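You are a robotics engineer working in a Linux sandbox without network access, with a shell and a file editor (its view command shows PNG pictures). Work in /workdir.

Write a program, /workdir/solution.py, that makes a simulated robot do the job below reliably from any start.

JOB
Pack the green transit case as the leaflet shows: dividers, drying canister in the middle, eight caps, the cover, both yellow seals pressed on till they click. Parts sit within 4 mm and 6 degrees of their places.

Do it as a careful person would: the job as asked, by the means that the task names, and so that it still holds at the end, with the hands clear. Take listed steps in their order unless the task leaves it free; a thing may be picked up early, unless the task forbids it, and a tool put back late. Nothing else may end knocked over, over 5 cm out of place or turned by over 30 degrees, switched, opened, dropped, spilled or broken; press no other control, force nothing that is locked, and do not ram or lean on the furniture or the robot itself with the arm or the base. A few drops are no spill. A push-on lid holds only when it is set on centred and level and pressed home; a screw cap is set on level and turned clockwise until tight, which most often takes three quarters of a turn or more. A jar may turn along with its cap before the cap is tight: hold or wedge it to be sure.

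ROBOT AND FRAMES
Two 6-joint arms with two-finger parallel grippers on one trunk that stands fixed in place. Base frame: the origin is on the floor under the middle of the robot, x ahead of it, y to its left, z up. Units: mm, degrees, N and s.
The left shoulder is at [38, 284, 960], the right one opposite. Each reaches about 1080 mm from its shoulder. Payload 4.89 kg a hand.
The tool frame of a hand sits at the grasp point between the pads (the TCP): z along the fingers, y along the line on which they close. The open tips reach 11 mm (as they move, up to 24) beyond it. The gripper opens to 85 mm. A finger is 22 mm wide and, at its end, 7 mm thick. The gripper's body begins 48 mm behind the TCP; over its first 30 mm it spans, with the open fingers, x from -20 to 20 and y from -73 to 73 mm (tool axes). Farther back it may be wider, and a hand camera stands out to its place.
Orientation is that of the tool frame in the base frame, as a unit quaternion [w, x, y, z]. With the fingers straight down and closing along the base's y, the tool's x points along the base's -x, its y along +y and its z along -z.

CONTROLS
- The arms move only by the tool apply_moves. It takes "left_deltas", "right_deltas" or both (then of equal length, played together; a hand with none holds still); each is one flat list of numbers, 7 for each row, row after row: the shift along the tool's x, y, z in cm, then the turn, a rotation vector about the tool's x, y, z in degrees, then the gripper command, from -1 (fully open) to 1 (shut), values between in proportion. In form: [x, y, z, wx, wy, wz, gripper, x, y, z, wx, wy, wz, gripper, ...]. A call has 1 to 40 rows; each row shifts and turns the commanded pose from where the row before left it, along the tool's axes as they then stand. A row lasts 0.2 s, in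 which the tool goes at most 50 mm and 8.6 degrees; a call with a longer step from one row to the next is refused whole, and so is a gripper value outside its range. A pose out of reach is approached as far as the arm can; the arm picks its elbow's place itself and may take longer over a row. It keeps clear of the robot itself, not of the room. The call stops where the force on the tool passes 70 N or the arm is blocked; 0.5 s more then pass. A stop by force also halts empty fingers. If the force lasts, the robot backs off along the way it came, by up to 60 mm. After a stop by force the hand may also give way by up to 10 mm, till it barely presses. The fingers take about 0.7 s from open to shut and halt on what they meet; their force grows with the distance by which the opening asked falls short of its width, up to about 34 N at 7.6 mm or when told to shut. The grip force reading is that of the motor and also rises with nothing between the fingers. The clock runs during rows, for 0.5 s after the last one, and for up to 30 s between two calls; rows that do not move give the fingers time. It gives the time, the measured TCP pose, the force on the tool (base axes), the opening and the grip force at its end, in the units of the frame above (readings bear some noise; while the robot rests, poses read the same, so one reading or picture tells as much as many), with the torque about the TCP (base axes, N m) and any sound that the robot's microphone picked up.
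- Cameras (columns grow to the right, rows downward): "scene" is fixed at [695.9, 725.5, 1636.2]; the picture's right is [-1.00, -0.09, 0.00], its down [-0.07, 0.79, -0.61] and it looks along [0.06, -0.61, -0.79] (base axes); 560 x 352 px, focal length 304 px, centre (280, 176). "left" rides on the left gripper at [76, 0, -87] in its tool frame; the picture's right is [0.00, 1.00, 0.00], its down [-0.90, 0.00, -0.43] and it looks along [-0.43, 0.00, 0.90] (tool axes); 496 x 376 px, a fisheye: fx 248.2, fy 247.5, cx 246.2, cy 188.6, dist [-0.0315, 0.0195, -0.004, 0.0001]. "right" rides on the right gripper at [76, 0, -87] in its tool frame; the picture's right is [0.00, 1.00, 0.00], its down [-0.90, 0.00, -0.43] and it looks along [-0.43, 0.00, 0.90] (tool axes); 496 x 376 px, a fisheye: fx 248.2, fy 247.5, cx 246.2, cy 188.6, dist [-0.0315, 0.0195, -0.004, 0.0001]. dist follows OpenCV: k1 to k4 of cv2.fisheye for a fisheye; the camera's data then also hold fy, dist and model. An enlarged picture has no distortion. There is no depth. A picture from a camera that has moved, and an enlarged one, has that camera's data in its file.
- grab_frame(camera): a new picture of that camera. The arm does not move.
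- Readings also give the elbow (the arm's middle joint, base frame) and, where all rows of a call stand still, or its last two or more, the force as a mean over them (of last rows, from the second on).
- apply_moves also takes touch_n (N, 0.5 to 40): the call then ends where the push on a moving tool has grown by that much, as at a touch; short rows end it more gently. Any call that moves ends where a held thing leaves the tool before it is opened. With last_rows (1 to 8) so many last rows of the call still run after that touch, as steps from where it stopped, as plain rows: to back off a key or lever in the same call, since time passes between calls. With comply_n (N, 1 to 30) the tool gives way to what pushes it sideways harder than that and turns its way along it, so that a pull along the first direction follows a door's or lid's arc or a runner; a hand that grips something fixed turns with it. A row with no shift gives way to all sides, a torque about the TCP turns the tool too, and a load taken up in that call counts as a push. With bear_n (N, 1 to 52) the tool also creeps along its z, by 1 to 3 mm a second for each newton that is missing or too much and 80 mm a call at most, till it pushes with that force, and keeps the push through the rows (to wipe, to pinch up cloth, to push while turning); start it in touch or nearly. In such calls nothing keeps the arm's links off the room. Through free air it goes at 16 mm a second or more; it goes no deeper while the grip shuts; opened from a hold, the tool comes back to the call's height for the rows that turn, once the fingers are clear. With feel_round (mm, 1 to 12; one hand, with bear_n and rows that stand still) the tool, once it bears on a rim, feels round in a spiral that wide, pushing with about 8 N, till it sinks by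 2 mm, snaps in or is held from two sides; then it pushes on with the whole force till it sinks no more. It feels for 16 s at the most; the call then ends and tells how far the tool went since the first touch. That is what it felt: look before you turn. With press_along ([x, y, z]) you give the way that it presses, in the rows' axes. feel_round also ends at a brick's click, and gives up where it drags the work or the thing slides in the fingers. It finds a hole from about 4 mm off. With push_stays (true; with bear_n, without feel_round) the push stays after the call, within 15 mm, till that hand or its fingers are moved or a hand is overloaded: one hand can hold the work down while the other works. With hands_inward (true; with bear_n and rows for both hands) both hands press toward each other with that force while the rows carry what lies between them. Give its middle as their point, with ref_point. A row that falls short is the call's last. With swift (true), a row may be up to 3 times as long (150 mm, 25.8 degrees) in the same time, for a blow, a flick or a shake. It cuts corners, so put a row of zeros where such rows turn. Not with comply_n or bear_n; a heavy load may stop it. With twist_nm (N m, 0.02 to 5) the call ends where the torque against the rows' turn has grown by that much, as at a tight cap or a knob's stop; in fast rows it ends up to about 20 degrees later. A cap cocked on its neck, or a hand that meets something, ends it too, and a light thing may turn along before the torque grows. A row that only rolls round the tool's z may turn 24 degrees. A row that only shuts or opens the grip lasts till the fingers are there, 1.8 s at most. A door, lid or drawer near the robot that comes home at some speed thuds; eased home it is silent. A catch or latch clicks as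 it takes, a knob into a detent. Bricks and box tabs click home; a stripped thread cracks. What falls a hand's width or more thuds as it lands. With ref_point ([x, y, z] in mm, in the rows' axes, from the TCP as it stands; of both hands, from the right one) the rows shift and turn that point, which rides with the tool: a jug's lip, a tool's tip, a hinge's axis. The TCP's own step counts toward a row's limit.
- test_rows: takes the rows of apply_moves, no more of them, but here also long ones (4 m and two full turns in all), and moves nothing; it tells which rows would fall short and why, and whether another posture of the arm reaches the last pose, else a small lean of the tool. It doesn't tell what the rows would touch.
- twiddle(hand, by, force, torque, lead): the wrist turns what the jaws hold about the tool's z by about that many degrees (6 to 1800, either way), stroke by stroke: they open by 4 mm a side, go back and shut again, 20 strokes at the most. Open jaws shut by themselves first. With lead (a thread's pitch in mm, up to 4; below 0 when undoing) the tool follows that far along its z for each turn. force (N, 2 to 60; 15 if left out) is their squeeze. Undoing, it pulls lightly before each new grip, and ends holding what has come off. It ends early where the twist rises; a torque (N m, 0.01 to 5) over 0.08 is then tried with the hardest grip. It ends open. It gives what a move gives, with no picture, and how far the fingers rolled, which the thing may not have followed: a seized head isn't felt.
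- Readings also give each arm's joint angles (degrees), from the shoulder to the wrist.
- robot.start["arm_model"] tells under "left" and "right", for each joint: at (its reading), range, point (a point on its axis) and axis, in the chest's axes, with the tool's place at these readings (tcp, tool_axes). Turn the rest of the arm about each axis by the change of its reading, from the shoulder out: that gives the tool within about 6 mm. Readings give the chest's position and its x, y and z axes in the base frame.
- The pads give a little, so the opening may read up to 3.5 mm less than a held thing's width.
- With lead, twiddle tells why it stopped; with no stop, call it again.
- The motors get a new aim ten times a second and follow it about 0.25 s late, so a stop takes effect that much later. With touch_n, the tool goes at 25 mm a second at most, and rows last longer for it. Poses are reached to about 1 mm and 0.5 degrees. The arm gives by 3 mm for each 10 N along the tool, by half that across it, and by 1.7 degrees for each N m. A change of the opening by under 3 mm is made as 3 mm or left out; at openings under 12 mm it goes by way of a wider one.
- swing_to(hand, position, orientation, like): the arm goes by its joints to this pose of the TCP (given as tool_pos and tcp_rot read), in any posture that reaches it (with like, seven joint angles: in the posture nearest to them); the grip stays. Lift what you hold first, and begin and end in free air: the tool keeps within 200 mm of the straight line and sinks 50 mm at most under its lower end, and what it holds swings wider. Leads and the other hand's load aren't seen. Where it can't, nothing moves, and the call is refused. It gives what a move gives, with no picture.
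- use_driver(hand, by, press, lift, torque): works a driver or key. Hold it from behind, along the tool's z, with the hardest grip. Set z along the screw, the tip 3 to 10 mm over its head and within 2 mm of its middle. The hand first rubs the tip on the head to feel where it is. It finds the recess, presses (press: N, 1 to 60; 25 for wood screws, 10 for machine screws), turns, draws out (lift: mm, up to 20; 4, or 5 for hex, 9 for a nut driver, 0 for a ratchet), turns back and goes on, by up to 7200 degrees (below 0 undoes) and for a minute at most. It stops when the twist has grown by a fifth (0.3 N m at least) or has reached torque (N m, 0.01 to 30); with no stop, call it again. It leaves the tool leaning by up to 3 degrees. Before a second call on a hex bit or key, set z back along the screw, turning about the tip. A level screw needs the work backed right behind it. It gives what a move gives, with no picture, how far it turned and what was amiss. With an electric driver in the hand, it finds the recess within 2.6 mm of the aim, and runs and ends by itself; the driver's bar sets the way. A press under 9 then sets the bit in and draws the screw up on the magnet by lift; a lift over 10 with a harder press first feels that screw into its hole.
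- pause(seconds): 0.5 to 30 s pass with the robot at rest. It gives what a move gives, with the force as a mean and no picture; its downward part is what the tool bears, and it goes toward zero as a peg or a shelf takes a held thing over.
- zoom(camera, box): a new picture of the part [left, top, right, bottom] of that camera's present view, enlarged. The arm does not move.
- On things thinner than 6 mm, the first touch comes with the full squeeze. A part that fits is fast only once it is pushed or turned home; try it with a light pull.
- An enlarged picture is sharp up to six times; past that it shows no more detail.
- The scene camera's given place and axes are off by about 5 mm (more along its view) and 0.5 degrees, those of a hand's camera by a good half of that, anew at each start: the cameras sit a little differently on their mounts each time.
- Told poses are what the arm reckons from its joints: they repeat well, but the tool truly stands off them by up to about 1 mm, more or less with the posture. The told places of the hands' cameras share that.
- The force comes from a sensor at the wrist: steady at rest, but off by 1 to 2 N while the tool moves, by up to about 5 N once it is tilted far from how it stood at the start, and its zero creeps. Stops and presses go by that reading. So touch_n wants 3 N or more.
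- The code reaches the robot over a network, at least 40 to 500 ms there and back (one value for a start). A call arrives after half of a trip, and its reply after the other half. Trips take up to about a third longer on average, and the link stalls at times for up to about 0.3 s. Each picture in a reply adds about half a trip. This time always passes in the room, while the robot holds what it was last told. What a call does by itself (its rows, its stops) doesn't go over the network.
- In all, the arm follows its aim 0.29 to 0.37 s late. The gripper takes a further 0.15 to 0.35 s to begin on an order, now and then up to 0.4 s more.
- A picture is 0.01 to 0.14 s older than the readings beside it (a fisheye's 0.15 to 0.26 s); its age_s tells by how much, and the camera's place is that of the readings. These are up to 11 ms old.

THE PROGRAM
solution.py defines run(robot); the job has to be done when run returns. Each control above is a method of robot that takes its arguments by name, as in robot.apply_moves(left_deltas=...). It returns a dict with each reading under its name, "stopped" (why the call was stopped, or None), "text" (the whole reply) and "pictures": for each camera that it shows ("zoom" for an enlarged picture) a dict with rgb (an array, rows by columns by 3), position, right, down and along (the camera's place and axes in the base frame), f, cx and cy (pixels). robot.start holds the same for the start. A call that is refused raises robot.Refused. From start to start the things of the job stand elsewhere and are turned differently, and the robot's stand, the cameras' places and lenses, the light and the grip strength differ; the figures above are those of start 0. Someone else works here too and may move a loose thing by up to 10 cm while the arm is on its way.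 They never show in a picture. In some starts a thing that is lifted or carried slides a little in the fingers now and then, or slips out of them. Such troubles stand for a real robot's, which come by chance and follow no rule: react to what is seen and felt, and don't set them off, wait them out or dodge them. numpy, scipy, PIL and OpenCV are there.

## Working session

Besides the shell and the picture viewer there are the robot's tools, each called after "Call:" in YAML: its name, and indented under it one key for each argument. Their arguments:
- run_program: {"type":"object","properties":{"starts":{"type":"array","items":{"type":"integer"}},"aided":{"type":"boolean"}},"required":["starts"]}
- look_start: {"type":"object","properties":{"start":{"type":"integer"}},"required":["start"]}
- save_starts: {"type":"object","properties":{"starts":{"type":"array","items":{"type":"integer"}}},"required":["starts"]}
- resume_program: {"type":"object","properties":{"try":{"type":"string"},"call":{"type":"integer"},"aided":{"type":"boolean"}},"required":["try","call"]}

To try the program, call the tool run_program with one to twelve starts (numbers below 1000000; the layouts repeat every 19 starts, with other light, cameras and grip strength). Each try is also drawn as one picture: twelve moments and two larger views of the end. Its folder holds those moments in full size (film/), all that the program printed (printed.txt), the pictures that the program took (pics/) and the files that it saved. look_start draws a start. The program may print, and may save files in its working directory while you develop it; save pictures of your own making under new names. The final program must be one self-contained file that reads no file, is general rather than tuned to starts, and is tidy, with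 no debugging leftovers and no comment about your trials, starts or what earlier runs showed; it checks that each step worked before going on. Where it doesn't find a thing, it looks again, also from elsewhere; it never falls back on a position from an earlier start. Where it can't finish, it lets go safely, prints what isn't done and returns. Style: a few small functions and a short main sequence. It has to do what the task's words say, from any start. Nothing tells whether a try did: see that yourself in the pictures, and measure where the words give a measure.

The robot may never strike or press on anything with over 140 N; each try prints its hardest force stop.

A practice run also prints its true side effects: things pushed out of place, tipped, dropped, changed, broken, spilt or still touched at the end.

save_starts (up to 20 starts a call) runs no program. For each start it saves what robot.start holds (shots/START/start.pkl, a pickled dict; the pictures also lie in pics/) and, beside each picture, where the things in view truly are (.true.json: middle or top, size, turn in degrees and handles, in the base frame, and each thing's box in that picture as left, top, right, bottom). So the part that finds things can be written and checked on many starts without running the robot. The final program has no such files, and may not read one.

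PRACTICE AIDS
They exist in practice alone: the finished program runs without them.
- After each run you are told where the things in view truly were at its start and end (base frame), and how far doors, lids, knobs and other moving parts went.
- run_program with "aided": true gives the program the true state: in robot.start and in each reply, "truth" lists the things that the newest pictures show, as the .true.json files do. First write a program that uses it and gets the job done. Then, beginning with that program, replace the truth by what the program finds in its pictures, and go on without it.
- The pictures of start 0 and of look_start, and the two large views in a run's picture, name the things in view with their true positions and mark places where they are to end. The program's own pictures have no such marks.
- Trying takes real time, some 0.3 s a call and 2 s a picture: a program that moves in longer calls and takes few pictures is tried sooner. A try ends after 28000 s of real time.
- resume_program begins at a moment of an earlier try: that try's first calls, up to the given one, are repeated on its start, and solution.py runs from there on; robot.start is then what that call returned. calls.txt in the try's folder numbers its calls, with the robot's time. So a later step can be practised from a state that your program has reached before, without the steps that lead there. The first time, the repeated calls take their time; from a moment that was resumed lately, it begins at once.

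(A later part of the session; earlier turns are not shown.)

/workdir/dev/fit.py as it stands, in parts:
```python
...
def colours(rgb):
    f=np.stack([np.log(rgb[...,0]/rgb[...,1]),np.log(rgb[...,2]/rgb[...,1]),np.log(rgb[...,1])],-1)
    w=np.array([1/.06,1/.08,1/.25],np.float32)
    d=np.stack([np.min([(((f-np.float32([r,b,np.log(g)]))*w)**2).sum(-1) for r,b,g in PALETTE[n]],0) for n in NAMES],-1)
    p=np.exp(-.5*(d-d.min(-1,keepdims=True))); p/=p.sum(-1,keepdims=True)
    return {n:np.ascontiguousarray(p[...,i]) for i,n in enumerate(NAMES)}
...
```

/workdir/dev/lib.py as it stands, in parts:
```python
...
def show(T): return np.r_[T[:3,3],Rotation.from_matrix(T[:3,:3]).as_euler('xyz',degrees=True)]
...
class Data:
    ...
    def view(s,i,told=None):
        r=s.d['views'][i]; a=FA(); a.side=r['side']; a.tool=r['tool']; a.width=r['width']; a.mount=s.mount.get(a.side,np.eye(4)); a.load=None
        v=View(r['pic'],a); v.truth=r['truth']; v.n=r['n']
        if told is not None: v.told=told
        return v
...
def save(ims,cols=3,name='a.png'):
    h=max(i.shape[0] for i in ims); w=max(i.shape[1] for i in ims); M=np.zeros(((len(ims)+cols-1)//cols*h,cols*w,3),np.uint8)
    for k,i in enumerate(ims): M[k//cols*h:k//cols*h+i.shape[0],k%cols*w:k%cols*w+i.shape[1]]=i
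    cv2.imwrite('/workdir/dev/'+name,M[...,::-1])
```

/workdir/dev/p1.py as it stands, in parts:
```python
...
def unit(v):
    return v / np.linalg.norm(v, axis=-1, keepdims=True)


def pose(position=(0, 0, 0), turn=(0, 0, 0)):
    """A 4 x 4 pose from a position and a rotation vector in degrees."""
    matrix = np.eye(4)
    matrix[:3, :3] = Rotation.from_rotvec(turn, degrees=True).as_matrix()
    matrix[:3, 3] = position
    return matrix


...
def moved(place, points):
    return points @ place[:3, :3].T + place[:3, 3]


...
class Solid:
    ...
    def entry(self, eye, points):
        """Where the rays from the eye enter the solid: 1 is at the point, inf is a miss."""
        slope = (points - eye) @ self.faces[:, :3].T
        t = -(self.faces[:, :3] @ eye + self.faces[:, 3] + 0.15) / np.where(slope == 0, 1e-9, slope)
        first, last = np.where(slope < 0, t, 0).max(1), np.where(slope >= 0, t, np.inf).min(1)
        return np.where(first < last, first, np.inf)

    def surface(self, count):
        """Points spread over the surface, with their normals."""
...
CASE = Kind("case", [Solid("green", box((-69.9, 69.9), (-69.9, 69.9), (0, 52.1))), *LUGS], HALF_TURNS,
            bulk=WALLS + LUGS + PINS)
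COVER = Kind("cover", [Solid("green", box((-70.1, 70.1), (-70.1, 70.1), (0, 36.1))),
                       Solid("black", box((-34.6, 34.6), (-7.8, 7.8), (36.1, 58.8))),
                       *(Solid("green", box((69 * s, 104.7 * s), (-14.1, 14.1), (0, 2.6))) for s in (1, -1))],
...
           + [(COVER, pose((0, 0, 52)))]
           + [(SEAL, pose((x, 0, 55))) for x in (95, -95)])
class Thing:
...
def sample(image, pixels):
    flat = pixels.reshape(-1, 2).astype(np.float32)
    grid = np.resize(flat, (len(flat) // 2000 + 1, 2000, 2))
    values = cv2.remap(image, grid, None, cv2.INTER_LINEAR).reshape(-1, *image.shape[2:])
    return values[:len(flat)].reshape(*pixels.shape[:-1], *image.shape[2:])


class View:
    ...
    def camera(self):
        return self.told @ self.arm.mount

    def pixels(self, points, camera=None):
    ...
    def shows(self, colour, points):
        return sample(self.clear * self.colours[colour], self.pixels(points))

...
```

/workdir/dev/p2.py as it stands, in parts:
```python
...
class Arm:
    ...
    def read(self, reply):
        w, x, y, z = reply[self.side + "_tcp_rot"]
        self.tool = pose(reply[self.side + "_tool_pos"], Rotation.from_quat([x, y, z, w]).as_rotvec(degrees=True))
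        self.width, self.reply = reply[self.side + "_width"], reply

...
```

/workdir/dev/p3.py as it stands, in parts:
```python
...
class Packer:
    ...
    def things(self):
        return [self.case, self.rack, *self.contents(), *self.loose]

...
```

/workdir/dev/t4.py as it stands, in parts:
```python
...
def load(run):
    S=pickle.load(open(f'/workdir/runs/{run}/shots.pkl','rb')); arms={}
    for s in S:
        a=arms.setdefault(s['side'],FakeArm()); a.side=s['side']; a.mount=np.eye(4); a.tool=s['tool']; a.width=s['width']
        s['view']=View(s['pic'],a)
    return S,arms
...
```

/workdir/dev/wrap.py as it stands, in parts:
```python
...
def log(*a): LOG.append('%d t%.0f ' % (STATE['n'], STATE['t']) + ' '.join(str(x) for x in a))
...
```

View /workdir/dev/a.png

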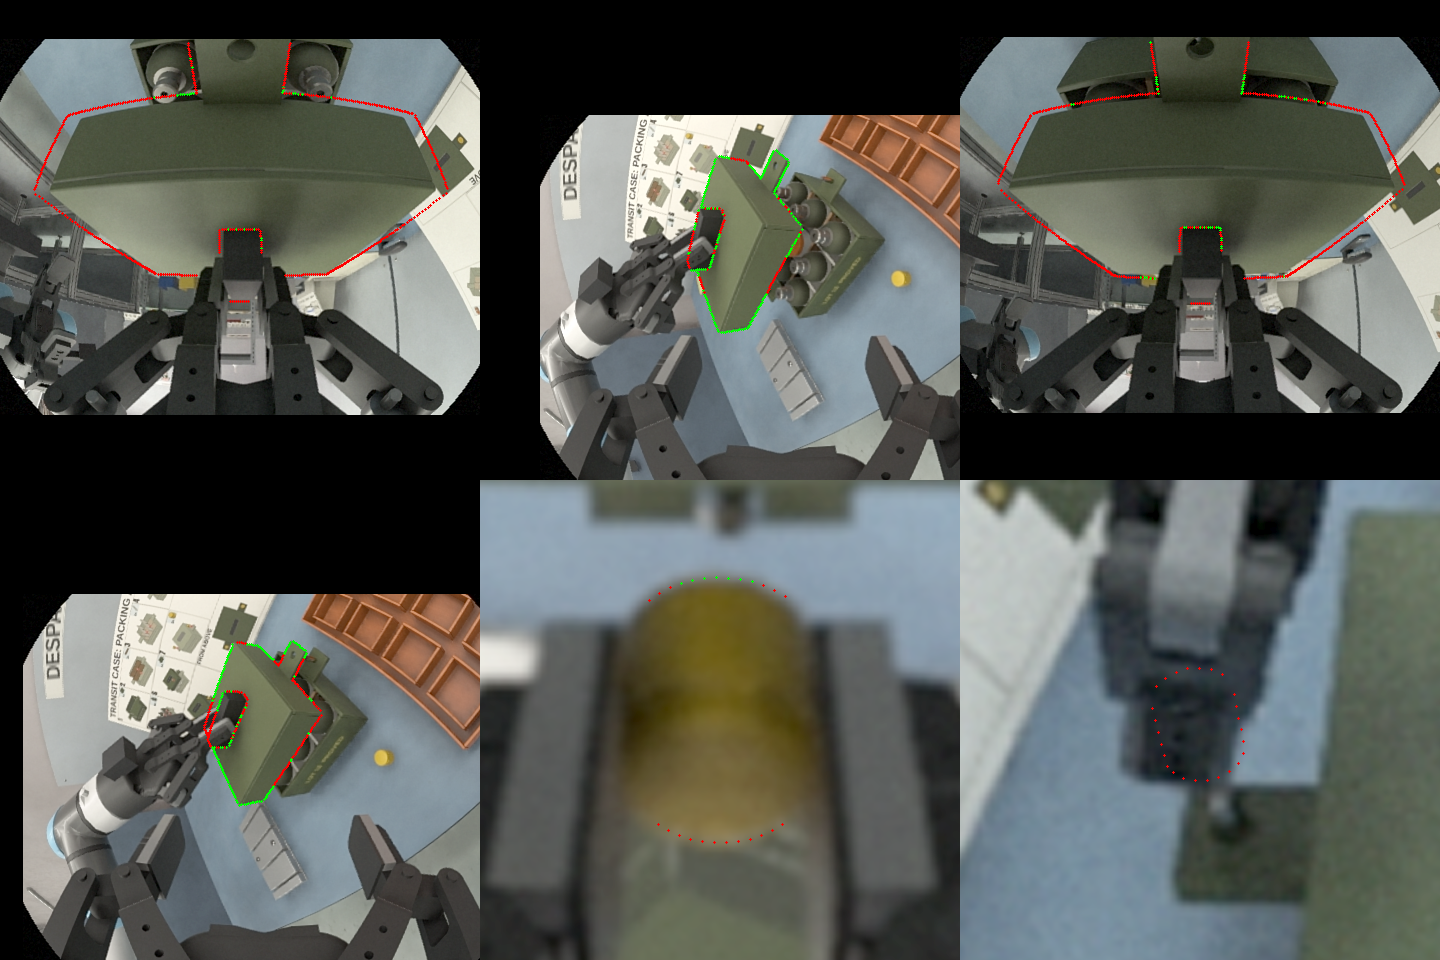

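```bash
cd /workdir/dev; cat > pal.py <<'E'
exec(open('/workdir/dev/lib.py').read())
import glob,os
rows=[]
for ri,run in enumerate(sorted(glob.glob('/workdir/runs/00[78]_*'))):
    D=Data(os.path.basename(run)); done=set(); cache={}; cnt={}
    for f in D.fits:
        if f['q']<0.4 or f['kind'] in('RACK','FULL_RACK') or f['hiders'] and f['kind']=='CASE' and len(f['hiders'])>1: continue
        kind=globals()[f['kind']]
        for i,t,m in f['views']:
            key=(i,f['kind'],tuple((f['end'][:3,3]/30).round()))
            if key in done or not np.allclose(m,D.mount[D.d['views'][i]['side']]): continue
            done.add(key); cnt[f['kind']]=cnt.get(f['kind'],0)+1
            if f['kind']=='CAP' and cnt['CAP']%3: continue
            v=D.view(i,t)
            for si,sol in enumerate(kind.solids):
                P,N=sol.surface(80); eye=moved(np.linalg.inv(f['end']),v.camera()[:3,3])
                ok=(unit(eye-P)*N).sum(1)>0.4
                for o in kind.solids:
                    if o is not sol: ok&=o.entry(eye,P+N*.5)>1
                W=moved(f['end'],P); px=v.pixels(W)
                m2=np.zeros_like(v.clear); cv2.fillConvexPoly(m2,cv2.convexHull(v.pixels(moved(f['end'],sol.corners)).round().astype(np.int32)),1)
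                m2=cv2.erode(m2,np.ones((4,4),np.uint8))*v.clear
                ok&=sample(m2,px)>0
                if f['kind'] in('BROWN','WHITE'): ok&=(P[:,2]>12)&(abs(P[:,0])>30)
                c=sample(v.rgb,px)[ok]; pr=sample(v.colours[sol.colour],px)[ok]
                for a,b in zip(c,pr): rows.append((ri,f['kind'],si,sol.colour,np.log(a[0]/a[1]),np.log(a[2]/a[1]),np.log(a[1]),b))
pickle.dump(rows,open('pal.pkl','wb'))
E
time python3 pal.py; python3 - <<'E'
import pickle,numpy as np
np.set_printoptions(precision=2,suppress=True,linewidth=200)
R=pickle.load(open('/workdir/dev/pal.pkl','rb'))
from collections import defaultdict
G=defaultdict(list)
for r in R: G[r[1:4]].append((r[0],*r[4:]))
for k in sorted(G):
    a=np.array(G[k]); per=[a[a[:,0]==i,4].mean() for i in np.unique(a[:,0])]
    print(k,len(a),'p %.2f minrun %.2f'%(a[:,4].mean(),min(per)),'r',np.percentile(a[:,1],[8,50,92]),'b',np.percentile(a[:,2],[8,50,92]),'g',np.exp(np.percentile(a[:,3],[8,50,92])))
E
```

```text
('BROWN', 0, 'orange') 763 p 1.00 minrun 0.96 r [0.42 0.45 0.48] b [-0.57 -0.54 -0.49] g [0.56 0.7  0.84]
('CANISTER', 0, 'white') 538 p 0.89 minrun 0.77 r [0.12 0.15 0.32] b [-0.21 -0.14 -0.1 ] g [0.81 1.01 1.21]
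('CANISTER', 1, 'orange') 840 p 0.96 minrun 0.92 r [0.46 0.73 0.8 ] b [-1.   -0.78 -0.33] g [0.52 0.62 0.82]
('CANISTER', 2, 'white') 685 p 0.97 minrun 0.91 r [0.14 0.18 0.26] b [-0.18 -0.15 -0.13] g [1.02 1.17 1.31]
('CANISTER', 3, 'orange') 1770 p 0.98 minrun 0.96 r [0.57 0.72 0.8 ] b [-0.95 -0.73 -0.46] g [0.51 0.77 0.97]
('CANISTER', 4, 'orange') 2620 p 0.89 minrun 0.83 r [0.17 0.73 0.85] b [-1.15 -0.76 -0.14] g [0.33 0.6  1.08]
('CAP', 0, 'green') 2650 p 0.81 minrun 0.72 r [0.01 0.09 0.18] b [-0.41 -0.3  -0.17] g [0.24 0.32 0.62]
('CAP', 1, 'white') 655 p 0.90 minrun 0.73 r [0.13 0.16 0.2 ] b [-0.22 -0.18 -0.15] g [0.63 0.99 1.24]
('CAP', 2, 'green') 5612 p 0.81 minrun 0.76 r [0.08 0.12 0.18] b [-0.38 -0.33 -0.2 ] g [0.33 0.44 0.7 ]
('CAP', 3, 'white') 5234 p 0.55 minrun 0.46 r [0.12 0.18 0.24] b [-0.21 -0.17 -0.11] g [0.25 0.58 1.04]
('CASE', 0, 'green') 6227 p 0.90 minrun 0.84 r [0.03 0.1  0.14] b [-0.59 -0.4  -0.29] g [0.25 0.53 0.77]
('CASE', 1, 'green') 7056 p 0.92 minrun 0.87 r [0.07 0.1  0.12] b [-0.47 -0.4  -0.31] g [0.63 0.74 0.84]
('CASE', 2, 'green') 6584 p 0.91 minrun 0.85 r [0.08 0.11 0.14] b [-0.45 -0.38 -0.32] g [0.62 0.76 0.86]
('CLOSED', 0, 'green') 1490 p 0.97 minrun 0.96 r [0.03 0.09 0.12] b [-0.48 -0.42 -0.33] g [0.37 0.62 0.8 ]
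('CLOSED', 1, 'white') 602 p 0.20 minrun 0.11 r [0.04 0.11 0.2 ] b [-0.62 -0.29 -0.05] g [0.27 0.52 0.91]
('CLOSED', 2, 'white') 455 p 0.12 minrun 0.08 r [0.06 0.17 0.43] b [-0.93 -0.41 -0.15] g [0.24 0.4  0.82]
('CLOSED', 3, 'black') 1617 p 0.60 minrun 0.50 r [0.08 0.17 0.2 ] b [-0.38 -0.18 -0.12] g [0.14 0.33 0.59]
('CLOSED', 4, 'green') 1085 p 0.96 minrun 0.94 r [0.04 0.09 0.13] b [-0.48 -0.4  -0.31] g [0.32 0.46 0.61]
('CLOSED', 5, 'green') 988 p 0.91 minrun 0.84 r [0.06 0.11 0.14] b [-0.49 -0.41 -0.29] g [0.35 0.5  0.69]
('COVER', 0, 'green') 3861 p 0.97 minrun 0.95 r [0.05 0.09 0.12] b [-0.47 -0.41 -0.33] g [0.41 0.66 0.8 ]
('COVER', 1, 'black') 3157 p 0.65 minrun 0.54 r [0.08 0.15 0.19] b [-0.38 -0.16 -0.11] g [0.15 0.31 0.54]
('COVER', 2, 'green') 1829 p 0.81 minrun 0.56 r [0.03 0.08 0.11] b [-0.45 -0.33 -0.12] g [0.48 0.6  0.78]
('COVER', 3, 'green') 3787 p 0.85 minrun 0.71 r [0.05 0.09 0.13] b [-0.42 -0.33 -0.21] g [0.46 0.61 0.77]
('SEAL', 0, 'yellow') 3922 p 0.69 minrun 0.55 r [0.15 0.32 0.38] b [-1.45 -0.96 -0.13] g [0.26 0.79 1.45]
('WHITE', 0, 'white') 755 p 1.00 minrun 0.98 r [0.16 0.2  0.21] b [-0.21 -0.19 -0.17] g [0.92 1.13 1.3 ]
real	1m41.170s
user	1m38.830s
sys	0m2.151s
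```

```bash
cd /workdir/dev; python3 - <<'E'
exec(open('/workdir/dev/lib.py').read())
ims=[]
for run in ('008_start2','008_start0','008_start10','008_start12','008_start3','008_start9'):
    D=Data(run); n=0
    for i,r in enumerate(D.d['views']):
        if i<130: continue
        for t in r['truth']:
            if t['name']=='yellow seal' and t['tilt']>60:
                v=D.view(i); p=np.array(t['centre']); px=v.pixels(p); d=np.linalg.norm(v.camera()[:3,3]-p)
                if sample(v.clear,px[None])[0]>0 and d<420 and n<4 and v.shows('yellow',p[None])[0]>.3:
                    c=px.round().astype(int)-15; n+=1
                    ims.append(cv2.warpAffine(v.lens['rgb'],np.array([[6,0,-c[0]*6],[0,6,-c[1]*6]],float),(180,180),flags=cv2.INTER_CUBIC))
save(ims,8,'b.png')
E
```

```text
(no output)
```

View /workdir/dev/b.png

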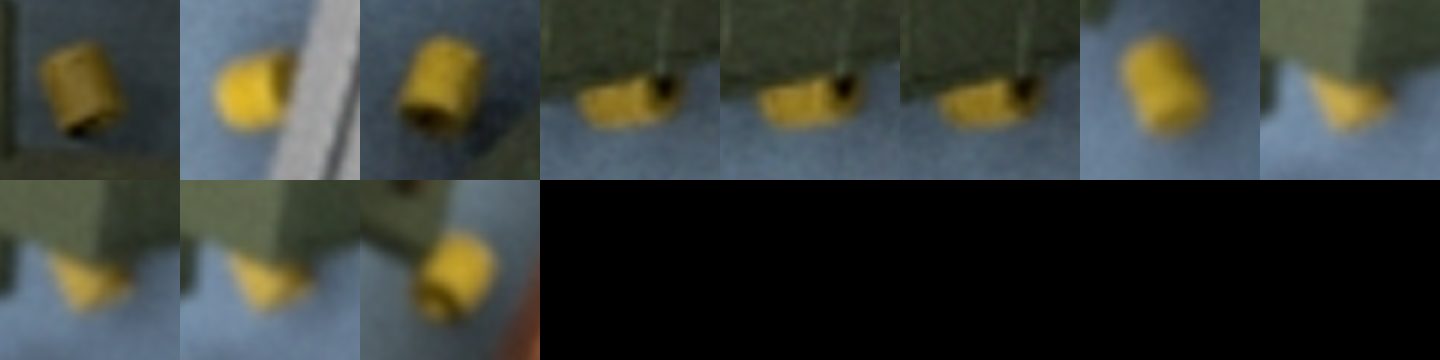

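```bash
cd /workdir/dev; python3 - <<'E'
import glob,pickle,numpy as np,os
exec(open('/workdir/dev/lib.py').read())
for run in sorted(glob.glob('/workdir/runs/008_*')):
    D=Data(os.path.basename(run)); out=[]
    for k,f in enumerate(D.fits):
        if f['pivot'] is not None and len(f['views'])==2:
            d=show(np.linalg.inv(f['pivot'])@f['end']@np.linalg.inv(f['start'])@f['pivot'])
            if abs(d[4])>3 or np.hypot(d[0],d[2])>2.5: out.append('%s#%d q%.2f x%.1f z%.1f p%.1f'%(f['kind'],k,f['q'],d[0],d[2],d[4]))
    print(run[-12:],out)
E
cat > t10.py <<'E'
exec(open('/workdir/dev/lib.py').read())
def showing(thing, views, others):
    shares = []
    for colour, (points, normals) in thing.kind.skin.items():
        points, normals = moved(thing.place, points), normals @ thing.place[:3, :3].T
        hits, seen = 0, 0.5
        for view in views:
            eye = view.camera()[:3, 3]
            weight = np.maximum((unit(eye - points) * normals).sum(1), 0) * sample(view.clear, view.pixels(points))
            for other in [thing,*others]:
                local = np.linalg.inv(other.place)
                for solid in other.kind.bulk:
                    weight = weight * (solid.entry(moved(local, eye), moved(local, points+normals*.5)) > 1)
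            hits, seen = hits + weight @ view.shows(colour, points), seen + weight.sum()
        shares.append(hits / seen)
    return min(shares)
L=[(k,pose((0,0,2 if k is COVER else 0))@s) for k,s in LEAFLET]
for run in ('008_start0','008_start3','008_start9','008_start12'):
    D=Data(run); F=[f for f in D.fits if f['kind']=='CASE' and len(f['views'])==2][1::2]; pos=[];neg=[]
    for n,f in enumerate(F[:14]):
        i=f['views'][1][0]+1; v=D.view(i); case=f['end']; things=[Thing(k,case@s) for k,s in L]
        o=[Thing(CASE,case)]+things[:n]
        pos.append(showing(things[n],[v],o)); neg.append(showing(things[n+1],[v],o+[things[n]]))
    print(np.array(pos)); print('   ',np.array(neg))
E
python3 t10.py
```

```text
s/008_start0 ['CAP#128 q0.67 x3.1 z-5.3 p-2.1']
/008_start10 ['WHITE#77 q0.90 x-0.2 z2.6 p0.2', 'WHITE#84 q0.89 x0.9 z6.3 p0.1', 'CAP#139 q0.70 x2.9 z-4.9 p0.4', 'CAP#150 q0.70 x0.4 z4.0 p-0.3']
/008_start11 ['BROWN#51 q0.96 x1.7 z6.0 p-0.7', 'WHITE#73 q0.93 x-1.2 z3.8 p0.3', 'WHITE#77 q0.96 x0.8 z2.6 p0.1']
/008_start12 ['WHITE#73 q0.78 x1.3 z-2.4 p-0.2', 'WHITE#77 q0.90 x0.5 z3.5 p0.0']
/008_start13 ['WHITE#84 q0.70 x1.0 z2.3 p2.1']
/008_start14 ['BROWN#62 q0.95 x0.9 z7.4 p-0.2']
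s/008_start2 ['CAP#128 q0.73 x-1.2 z4.4 p1.1', 'CAP#150 q0.68 x-1.9 z2.0 p-0.4', 'CAP#183 q0.73 x-1.8 z1.9 p0.5', 'COVER#194 q0.28 x2.2 z-4.2 p1.6', 'COVER#220 q0.26 x0.1 z4.6 p3.0']
s/008_start3 []
s/008_start5 ['CAP#106 q0.66 x0.7 z3.1 p-1.2']
s/008_start6 ['WHITE#84 q0.92 x0.4 z2.5 p0.2']
s/008_start8 ['BROWN#51 q0.94 x0.8 z2.8 p-0.0']
s/008_start9 ['WHITE#77 q0.94 x0.2 z3.7 p0.5', 'CAP#128 q0.63 x3.6 z-7.4 p-1.8']
[0.91 0.93 0.71 0.78 0.84 0.64 0.56 0.43 0.45 0.38 0.54 0.58 0.52 0.71]
    [0.01 0.   0.15 0.03 0.07 0.04 0.22 0.07 0.51 0.04 0.04 0.03 0.07 0.  ]
[0.88 0.95 0.69 0.64 0.72 0.56 0.55 0.44 0.59 0.46 0.51 0.37 0.54 0.51]
    [0.04 0.   0.12 0.32 0.19 0.23 0.19 0.19 0.28 0.   0.07 0.02 0.1  0.  ]
[0.88 0.93 0.81 0.26 0.75 0.47 0.45 0.52 0.49 0.57 0.44 0.4  0.42 0.78]
    [0.01 0.   0.   0.   0.2  0.1  0.59 0.07 0.59 0.   0.11 0.02 0.1  0.  ]
[0.89 0.95 0.71 0.69 0.81 0.74 0.45 0.61 0.73 0.4  0.54 0.44 0.31 0.77]
    [0.01 0.   0.   0.3  0.16 0.01 0.04 0.13 0.04 0.   0.1  0.03 0.14 0.  ]
```

```bash
cd /workdir/dev; ls; cat p1.py
```

```text
a.png
b.png
base.py
c.png
col.py
fit.py
lib.py
m.py
mk.sh
mont.py
motion.py
mounts.pkl
p1.py
p2.py
p3.py
pal.pkl
pal.py
s0_left.png
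s0_right.png
s0_scene.png
sc0.png
sc1.png
sc2.png
sol.py
t1.py
t10.py
t2.py
t3.py
t4.py
t5.py
t6.py
t7.py
t8.py
t9.py
tri.py
vis.py
wrap.py
"""Pack the transit case: dividers, drying canister, eight caps, cover and two seals."""
from functools import lru_cache
from itertools import product

import cv2
import numpy as np
from scipy.spatial import ConvexHull
from scipy.spatial.transform import Rotation

BENCH = 740.0                               # height of the bench top
CARRY = BENCH + 125                         # hand and load stay above this on their way
AREA = (560, 1100, -640, 540)               # part of the bench that is searched: x from, to, y from, to
UP = np.array([0.0, 0.0, 1.0])
EYE = np.array([76.0, 0.0, -87.0])          # the hand camera in the tool frame
SIGHT = np.array([-0.2, 0.0, 0.98])         # the middle of what it sees past the fingers
TILTS = (0, 8, -8, 15, -15, 22, -22, 29, -29, 35, -35, 42, -42, -50, -58)


class Trouble(Exception):
    """A step did not work out as planned."""


# ---------------------------------------------------------------- geometry

def unit(v):
    return v / np.linalg.norm(v, axis=-1, keepdims=True)


def pose(position=(0, 0, 0), turn=(0, 0, 0)):
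    """A 4 x 4 pose from a position and a rotation vector in degrees."""
    matrix = np.eye(4)
    matrix[:3, :3] = Rotation.from_rotvec(turn, degrees=True).as_matrix()
    matrix[:3, 3] = position
    return matrix


def raised(place, height):
    return pose(height * UP) @ place


def moved(place, points):
    return points @ place[:3, :3].T + place[:3, 3]


def apart(a, b):
    return np.linalg.norm(a[:3, 3] - b[:3, 3])


def box(x, y, z):
    return np.array(list(product(x, y, z)), float)


def lathe(*profile):
    """Corners of a round body from (radius, height) pairs."""
    a = np.radians(np.arange(0, 360, 10))
    return np.vstack([np.column_stack([r * np.cos(a), r * np.sin(a), np.full(a.size, z)]) for r, z in profile])


class Solid:
    """A convex piece of one colour."""

    def __init__(self, colour, *corners):
        self.colour, self.corners = colour, np.vstack(corners)
        self.hull = ConvexHull(self.corners)
        self.faces = np.unique(self.hull.equations.round(4), axis=0)

    def distance(self, points):
        return (points @ self.faces[:, :3].T + self.faces[:, 3]).max(-1)

    def entry(self, eye, points):
        """Where the rays from the eye enter the solid: 1 is at the point, inf is a miss."""
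        slope = (points - eye) @ self.faces[:, :3].T
        t = -(self.faces[:, :3] @ eye + self.faces[:, 3] + 0.15) / np.where(slope == 0, 1e-9, slope)
        first, last = np.where(slope < 0, t, 0).max(1), np.where(slope >= 0, t, np.inf).min(1)
        return np.where(first < last, first, np.inf)

    def surface(self, count):
        """Points spread over the surface, with their normals."""
        random = np.random.default_rng(0)
        a, b, c = self.corners[self.hull.simplices].transpose(1, 0, 2)
        area = np.linalg.norm(np.cross(b - a, c - a), axis=1)
        i = np.searchsorted(np.cumsum(area) / area.sum(), (np.arange(count) + 0.5) / count)
        w = random.dirichlet([1, 1, 1], count)
        return w[:, :1] * a[i] + w[:, 1:2] * b[i] + w[:, 2:] * c[i], self.hull.equations[i, :3]

    def edges(self, count):
        """Points spread along the edges, each with a normal between those of the two faces."""
        random = np.random.default_rng(0)
        face, side = np.indices(self.hull.neighbors.shape).reshape(2, -1)
        n, m = self.hull.equations[face, :3], self.hull.equations[self.hull.neighbors[face, side], :3]
        a, b = (self.corners[self.hull.simplices[face, (side + k) % 3]] for k in (1, 2))
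        weight = np.linalg.norm(b - a, axis=1) * np.linalg.norm(n - m, axis=1)
        i = np.searchsorted(np.cumsum(weight) / weight.sum(), (np.arange(count) + 0.5) / count)
        s, t = random.random((2, count, 1))
        return a[i] * s + b[i] * (1 - s), unit(n[i] * t + m[i] * (1 - t))


def fingers(width):
    """Pads, links and palm of the gripper in the tool frame."""
    y, z = width / 2, np.interp(width, [20, 42, 65, 85], [24, 22.1, 18, 11])
    pad = [box((-11, 11), (y, y + 7), (z,)), box((-11, 11), (y, y + 13), (z - 38,))]
    link = [box((-14, 14), (y, y + 27), (z - 36,)), box((-20, 20), (min(y, 12), min(y + 52, 73)), (-52, -78))]
    both = [Solid("black", *(c * [1, side, 1] for c in piece)) for piece in (pad, link) for side in (1, -1)]
    return both + [Solid("black", box((-20, 20), (-40, 40), (-48, -78)))]


@lru_cache
def hand_points(width):
    """Points all over the hand, its camera and the wrist, in the tool frame."""
    camera = Solid("black", moved(pose(EYE, (0, -25, 0)), box((-24, 24), (-24, 24), (-30, 3))))
    wrist = Solid("black", lathe((40, -72), (66, -105), (66, -290)))
    return np.vstack([p for s in [*fingers(width), camera, wrist] for p in (s.edges(70)[0], s.surface(40)[0])])


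# ---------------------------------------------------------------- the parts

class Kind:
    """Shape of a part, standing on its origin, and how it is gripped.

    turns: the turns about its upright axis that leave it the same.
    grip: the width between the pads and the height down to which they may reach.
    mouth: how far above its seat the part first meets the case.
    """

    def __init__(self, name, solids, turns, grip=None, mouth=None, bulk=None):
        self.name, self.solids, self.turns, self.grip, self.mouth = name, solids, turns, grip, mouth
        self.bulk = bulk or solids
        self.round = len(turns) > 2
        self.corners = np.vstack([s.corners for s in solids])
        self.middle = (self.corners.min(0) + self.corners.max(0)) / 2
        self.colour = max(solids, key=lambda s: s.hull.volume).colour
        self.skin = {colour: self.spread([s for s in solids if s.colour == colour], Solid.surface, 90, 1)
                     for colour in {s.colour for s in solids}}
        self.halo = self.spread(solids, Solid.edges, 400, 6)

    def spread(self, solids, sampler, count, gap):
        """Points with normals on those solids that lie clear of the rest of the part."""
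        total = sum(s.hull.area for s in solids)
        points, normals = map(np.vstack, zip(*(sampler(s, int(count * s.hull.area / total) + 8) for s in solids)))
        keep = np.min([s.distance(points + gap * normals) for s in self.solids], axis=0) > 0.6 * gap
        order = np.random.default_rng(0).permutation(np.flatnonzero(keep))
        return (points + (gap - 1) * normals)[order], normals[order]


def divider(name, colour):
    ends = box((-65.5, 65.5), (-1.5, 1.5), (0, 43.5)), box((-63.5, 63.5), (-1.5, 1.5), (46,))
    return Kind(name, [Solid(colour, *ends)], HALF_TURNS, (3, 24), 46)


HALF_TURNS, ANY_TURN = (0, 180), range(0, 360, 15)
LUGS = [Solid("green", box((69 * s, 104.5 * s), (-13.9, 13.9), (48.2, 52))) for s in (1, -1)]
WALLS = [Solid("green", moved(pose(turn=a * UP), box((66.5, 70.5), (-70.5, 70.5), (0, 52)))) for a in (0, 90, 180, 270)]
PINS = [Solid("white", lathe((3, 52), (3, 71)) + [95 * s, 0, 0]) for s in (1, -1)]
CASE = Kind("case", [Solid("green", box((-69.9, 69.9), (-69.9, 69.9), (0, 52.1))), *LUGS], HALF_TURNS,
            bulk=WALLS + LUGS + PINS)
COVER = Kind("cover", [Solid("green", box((-70.1, 70.1), (-70.1, 70.1), (0, 36.1))),
                       Solid("black", box((-34.6, 34.6), (-7.8, 7.8), (36.1, 58.8))),
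                       *(Solid("green", box((69 * s, 104.7 * s), (-14.1, 14.1), (0, 2.6))) for s in (1, -1))],
             HALF_TURNS, (16, 40), 19)
CLOSED = Kind("closed case", [Solid("green", box((-70, 70), (-70, 70), (0, 88.1))), *PINS,
                              Solid("black", box((-34.6, 34.6), (-7.8, 7.8), (88.1, 110.8))),
                              *(Solid("green", box((69 * s, 104.6 * s), (-14, 14), (48.2, 54.6))) for s in (1, -1))], HALF_TURNS)
BROWN, WHITE = divider("brown divider", "orange"), divider("white divider", "white")
CANISTER = Kind("canister", [Solid("white", lathe((18, 0), (18, 15))), Solid("orange", lathe((18, 15), (18, 37))),
                             Solid("white", lathe((18, 37), (18, 52))), Solid("orange", lathe((18, 52), (18, 57.5))),
                             Solid("orange", lathe((8.6, 57.5), (8.6, 74), (7.6, 75.5)))], ANY_TURN, (17.5, 60), 46)
CAP = Kind("cap", [Solid("green", lathe((17.3, 0), (18, 0.7), (18, 35))), Solid("white", lathe((18.3, 35), (18.3, 42.5))),
                   Solid("green", lathe((18, 42.5), (18, 48), (17.1, 53.5), (13.9, 59), (10, 61.8))),
                   Solid("white", lathe((7.1, 61.8), (7.1, 76.5), (6.2, 77.5)))], ANY_TURN, (14.5, 63.5), 46)
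SEAL = Kind("seal", [Solid("yellow", lathe((8.1, 0), (8.1, 16), (6, 18)))], ANY_TURN, (16.5, 4), 16)
SLOTS = [(kind, pose((0, y, 4))) for kind, y in ((BROWN, -67.5), (BROWN, -22.5), (WHITE, 22.5), (WHITE, 67.5))]
RACK = Kind("rack", [Solid("white", box((-50, 50), (-84.5, 84.5), (0, 12)))], HALF_TURNS)
FULL_RACK = Kind("rack", RACK.solids + [Solid(kind.colour, moved(slot, kind.corners)) for kind, slot in SLOTS], (0,))

# The leaflet's steps: which part goes where, in the frame of the case (x runs along its lugs).
LEAFLET = ([(BROWN, pose((0, y, 6))) for y in (22.5, -22.5)]
           + [(WHITE, pose((x, 0, 6), 90 * UP)) for x in (22.5, -22.5)]
           + [(CANISTER, pose((0, 0, 6)))]
           + [(CAP, pose((x, y, 6))) for x, y in product((45, 0, -45), repeat=2) if x or y]
           + [(COVER, pose((0, 0, 52)))]
           + [(SEAL, pose((x, 0, 55))) for x in (95, -95)])


class Thing:
    def __init__(self, kind, place):
        self.kind, self.place = kind, place

    def distance(self, points):
        local = moved(np.linalg.inv(self.place), points)
        return np.min([s.distance(local) for s in self.kind.bulk], axis=0)

    def middle(self):
        return moved(self.place, self.kind.middle)

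    def corners(self):
        return moved(self.place, self.kind.corners)


# ---------------------------------------------------------------- seeing

# Shades of each colour against that of the bench: log(red / green), log(blue / green), brightness.
PALETTE = {"bench": [(0, 0, 1.0), (0, 0, 0.55)],
           "green": [(0.1, -0.42, 0.7), (0.08, -0.55, 0.33), (0.07, -0.3, 0.3), (0.12, -0.35, 0.52), (0.02, -0.2, 0.24)],
           "white": [(0.19, -0.18, 1.35), (0.19, -0.18, 0.8)],
           "black": [(0.18, -0.13, 0.33), (0.18, -0.13, 0.15)],
           "orange": [(0.62, -0.72, 1.1), (0.8, -0.75, 0.55), (0.95, -0.9, 0.3), (0.45, -0.5, 1.0), (0.48, -0.55, 0.5)],
           "yellow": [(0.35, -1.05, 1.4), (0.35, -1.3, 0.9)]}


def colour_maps(rgb):
    """For each colour of the palette, how likely each pixel is to have it."""
    red, green, blue = np.log(rgb).transpose(2, 0, 1)
    cost = np.array([np.min([((red - green - r) / 0.06) ** 2 + ((blue - green - b) / 0.08) ** 2
                             + ((green - np.log(g)) / 0.25) ** 2 for r, b, g in shades], axis=0)
                     for shades in PALETTE.values()], np.float32)
    chance = np.exp(-0.5 * (cost - cost.min(0)))
    return dict(zip(PALETTE, chance / chance.sum(0)))


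def sample(image, pixels):
    flat = pixels.reshape(-1, 2).astype(np.float32)
    grid = np.resize(flat, (len(flat) // 2000 + 1, 2000, 2))
    values = cv2.remap(image, grid, None, cv2.INTER_LINEAR).reshape(-1, *image.shape[2:])
    return values[:len(flat)].reshape(*pixels.shape[:-1], *image.shape[2:])


class View:
    """A picture of a hand camera, with its colours sorted and the hand itself masked out."""

    def __init__(self, picture, arm):
        self.lens, self.arm = picture, arm
        axes = np.column_stack([picture[k] for k in ("right", "down", "along")])
        self.told = pose(picture["position"], Rotation.from_matrix(axes).as_rotvec(degrees=True))
        rgb = picture["rgb"].astype(np.float32) + 4
        self.clear = np.zeros(rgb.shape[:2], np.uint8)
        cv2.circle(self.clear, (int(picture["cx"]), int(picture["cy"])), 246, 1, -1)
        self.clear[:4] = self.clear[:, :4] = self.clear[:, -4:] = 0
        self.clear = self.without(fingers(arm.width), arm.tool)
        ground = self.pixels(box(range(*AREA[:2], 8), range(*AREA[2:], 8), (BENCH,)))
        shades = sample(rgb, ground)[sample(self.clear, ground) > 0]
        blue = np.log(shades[:, 2] / shades[:, 0])
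        self.rgb = rgb / np.median(shades[blue > np.percentile(blue, 85) - 0.12], axis=0)
        self.colours = colour_maps(self.rgb)

    def camera(self):
        return self.told @ self.arm.mount

    def pixels(self, points, camera=None):
        camera = self.camera() if camera is None else camera
        x, y, z = np.moveaxis((points - camera[:3, 3]) @ camera[:3, :3], -1, 0)
        radius = np.hypot(x, y) + 1e-9
        angle = np.arctan2(radius, z)
        scale = angle * np.polyval([*self.lens["dist"][::-1], 1], np.minimum(angle, 1.3) ** 2) / radius
        return np.stack([self.lens["f"] * scale * x + self.lens["cx"] - 0.5,
                         self.lens["fy"] * scale * y + self.lens["cy"] - 0.5], axis=-1)

    def shows(self, colour, points):
        return sample(self.clear * self.colours[colour], self.pixels(points))

    def without(self, solids, place):
        """The mask of usable pixels, less those that these solids cover."""
        covered = np.zeros_like(self.clear)
        for solid in solids:
            pixels = self.pixels(moved(place, solid.corners))
            cv2.fillConvexPoly(covered, cv2.convexHull(pixels.round().astype(np.int32)), 1)
        return self.clear * (1 - cv2.dilate(covered, np.ones((9, 9), np.uint8)))


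def likeness(kind, turned, positions, views, care=1.0):
    """How well the part, so turned, explains the pictures at each position (0 to 1)."""
    groups = [(*pair, colour, False) for colour, pair in kind.skin.items()]
    groups.append((*kind.halo, kind.colour, True))
    score = np.ones(len(positions))
    for points, normals, colour, outside in groups:
        share = slice(0, int(len(points) * care) + 8)
        points = positions[:, None] + moved(turned, points[share])
        normals = normals[share] @ turned[:3, :3].T
        hits, seen = 0, 4.0 * care
        for view in views:
            facing = unit(view.camera()[:3, 3] - positions - moved(turned, kind.middle)) @ normals.T
            pixels = view.pixels(points)
            weight = sample(view.clear, pixels) * (abs(facing) < 0.15 if outside else np.maximum(facing, 0))
            match = sample(view.colours[colour], pixels)
            hits, seen = hits + (weight * (1 - match if outside else match)).sum(1), seen + weight.sum(1)
        score *= hits / seen
    return score ** (1 / len(groups))


def outline(kind, place, view, clear, reach):
    """Points on the part's visible edges: each with the pixel where the picture has that edge, the edge's
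    normal there and whether it was found."""
    camera = np.linalg.inv(place) @ view.camera()
    rows = [np.zeros((0, 8))]
    for solid in kind.solids:
        local = moved(np.linalg.inv(camera), solid.corners)
        if local[:, 2].min() < 5:
            continue
        ring = solid.corners[ConvexHull(local[:, :2] / local[:, 2:]).vertices]
        ring = np.vstack([ring, ring[:1]])
        run = np.r_[0, np.cumsum(np.linalg.norm(np.diff(view.pixels(ring, camera), axis=0), axis=1))]
        at = np.arange(0, run[-1], 2.0)
        points = np.array([[np.interp(at + d, run, c, period=run[-1]) for c in ring.T] for d in (-1.5, 0, 1.5)])
        before, pixels, after = view.pixels(points.transpose(0, 2, 1), camera)
        points = points[1].T
        entries = np.array([s.entry(camera[:3, 3], points) if s is not solid else at + 1e9 for s in kind.solids])
        behind = np.array([s.colour == solid.colour and s is not solid for s in kind.solids])[entries.argmin(0)]
        keep = (entries.min(0) > 1) & ~behind & (sample(clear, pixels) > 0)
        keep &= np.linalg.norm(before + after - 2 * pixels, axis=1) < 0.6
        normals = unit(after - before) @ [[0, -1], [1, 0]]
        rows.append(np.column_stack([points[keep], *find_edge(view, solid.colour, pixels[keep], normals[keep], reach)]))
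    return np.vstack(rows)


def find_edge(view, colour, pixels, normals, reach):
    """Search along each normal for the step at which the colour ends."""
    s = np.arange(-reach - 2, reach + 2.1, 0.5)
    line = pixels[:, None] + s[:, None] * normals[:, None]
    rgb, own = sample(view.rgb, line), sample(view.colours[colour], line)
    step = np.linalg.norm(rgb[:, 2:] - rgb[:, :-2], axis=2)
    left, middle, right = step[:, 2:-4], step[:, 3:-3], step[:, 4:-2]
    ends = own[:, :-8] * (1 - own[:, 8:])
    score = (middle >= np.maximum(left, right)) * (ends > 0.3) * ends * np.sqrt(middle) / (1 + (s[4:-4] / reach) ** 2)
    best = np.arange(len(pixels)), score.argmax(1)
    offset = (s[4:-4] + 0.25 * (right - left) / (2 * middle - left - right + 1e-9).clip(1e-9))[best]
    return pixels + offset.clip(-reach, reach)[:, None] * normals, normals, score[best] > 0.08


def fit(kind, place, views, slack, reaches=(8, 4, 2, 2), pivot=None, hiders=(), calibrate=None):
    """Lay the part's edges onto those in the pictures. Gives its place and the share of edges that agree.

    slack: how far it may shift (mm) and turn (degrees) along the axes of the pivot.
    calibrate: an arm whose camera mount is worked out along with the place.
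    """
    pivot = place if pivot is None else pivot
    slack = np.r_[slack, [3, 3, 3, 0.35, 0.35, 0.35] if calibrate else np.zeros(6)]
    scales = np.diag(slack)[slack > 0]
    masks = [np.min([v.clear, *(v.without(t.kind.solids, t.place) for t in hiders)], axis=0) for v in views]

    def solution(u):
        change = u @ scales
        return pivot @ pose(change[:3], change[3:6]) @ np.linalg.inv(pivot) @ place, pose(change[6:9], change[9:])

    def misfit(u):
        where, mount = solution(u)
        cameras = [v.told @ mount if calibrate else v.camera() for v in views]
        return np.concatenate([((v.pixels(moved(where, e[:, :3]), c) - e[:, 3:5]) * e[:, 5:7]).sum(1)
                               for v, c, e in zip(views, cameras, edges)])

    u = np.zeros(len(scales))
    for reach in reaches:
        edges = [outline(kind, solution(u)[0], v, mask, reach) for v, mask in zip(views, masks)]
        total = sum(map(len, edges))
        edges = [e[e[:, 7] > 0] for e in edges]
        for _ in range(4):
            r = misfit(u)
            jacobian = np.array([(misfit(u + 1e-3 * d) - r) / 1e-3 for d in np.eye(len(u))])
            weighted = jacobian / (1 + (4 * r / reach) ** 2)
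            u = u - np.linalg.solve(weighted @ jacobian.T + np.eye(len(u)), weighted @ r + u)
        if calibrate:
            calibrate.mount = solution(u)[1]
    return solution(u)[0], (abs(misfit(u)) < 1.2).sum() / (total + 5)


def standing(kind):
    """The ways in which the part may stand on the bench."""
    if kind.round:
        return [pose(z * UP) for z in ((0, 6) if kind is not SEAL else (0,))]
    return [pose(turn=a * UP) for a in range(0, 360 // len(kind.turns), 6)]


def detect(kind, views, rests, known, most):
    """The likeliest places of the part, away from the known things."""
    step = 4 if kind.round else 8
    grid = box(range(*AREA[:2], step), range(*AREA[2:], step), (BENCH,))
    middles = grid + moved(rests[0], kind.middle)[2] * UP
    seen = sum(sample(v.clear, v.pixels(middles)) for v in views)
    grid = grid[sum(v.shows(c, middles) for v in views for c in kind.skin) > 0.5 * seen]
    for thing in known:
        local = moved(np.linalg.inv(thing.place), grid + 10 * UP)
        grid = grid[np.min([s.distance(local) for s in thing.kind.solids], axis=0) > 4]
    found, best = [], []
    for rest in rests if len(grid) else ():
        centred = pose(moved(rest, kind.middle) * [-1, -1, 0]) @ rest
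        good = grid[np.argsort(-likeness(kind, centred, grid, views, 0.15))[:600 if kind.round else 60]]
        found += [(s, p, centred) for s, p in zip(likeness(kind, centred, good, views), good) if s > 0.3]
    for _, position, rest in sorted(found, key=lambda f: -f[0]):
        if len(best) < most and all(np.linalg.norm(position - other) > 20 for other, _ in best):
            best.append((position, rest))
    return [pose(position) @ rest for position, rest in best]


def best_fits(kind, places, views, count=1):
    """Fit the part at each of the places and keep those that agree with the pictures, the best first."""
    fits = [fit(kind, place, views, [5, 5, 0, 0, 0, 0 if kind.round else 4], (8, 5, 3, 2)) for place in places]
    found = []
    for place, quality in sorted(fits, key=lambda f: -f[1]):
        if quality > 0.3 and all(apart(place, t.place) > kind.corners[:, 1].max() * 1.8 for t in found):
            found.append(Thing(kind, place))
    return found[:count]


def find(kind, views, known, count=1):
    return best_fits(kind, detect(kind, views, standing(kind), known, 2 * count + 2), views, count)
```

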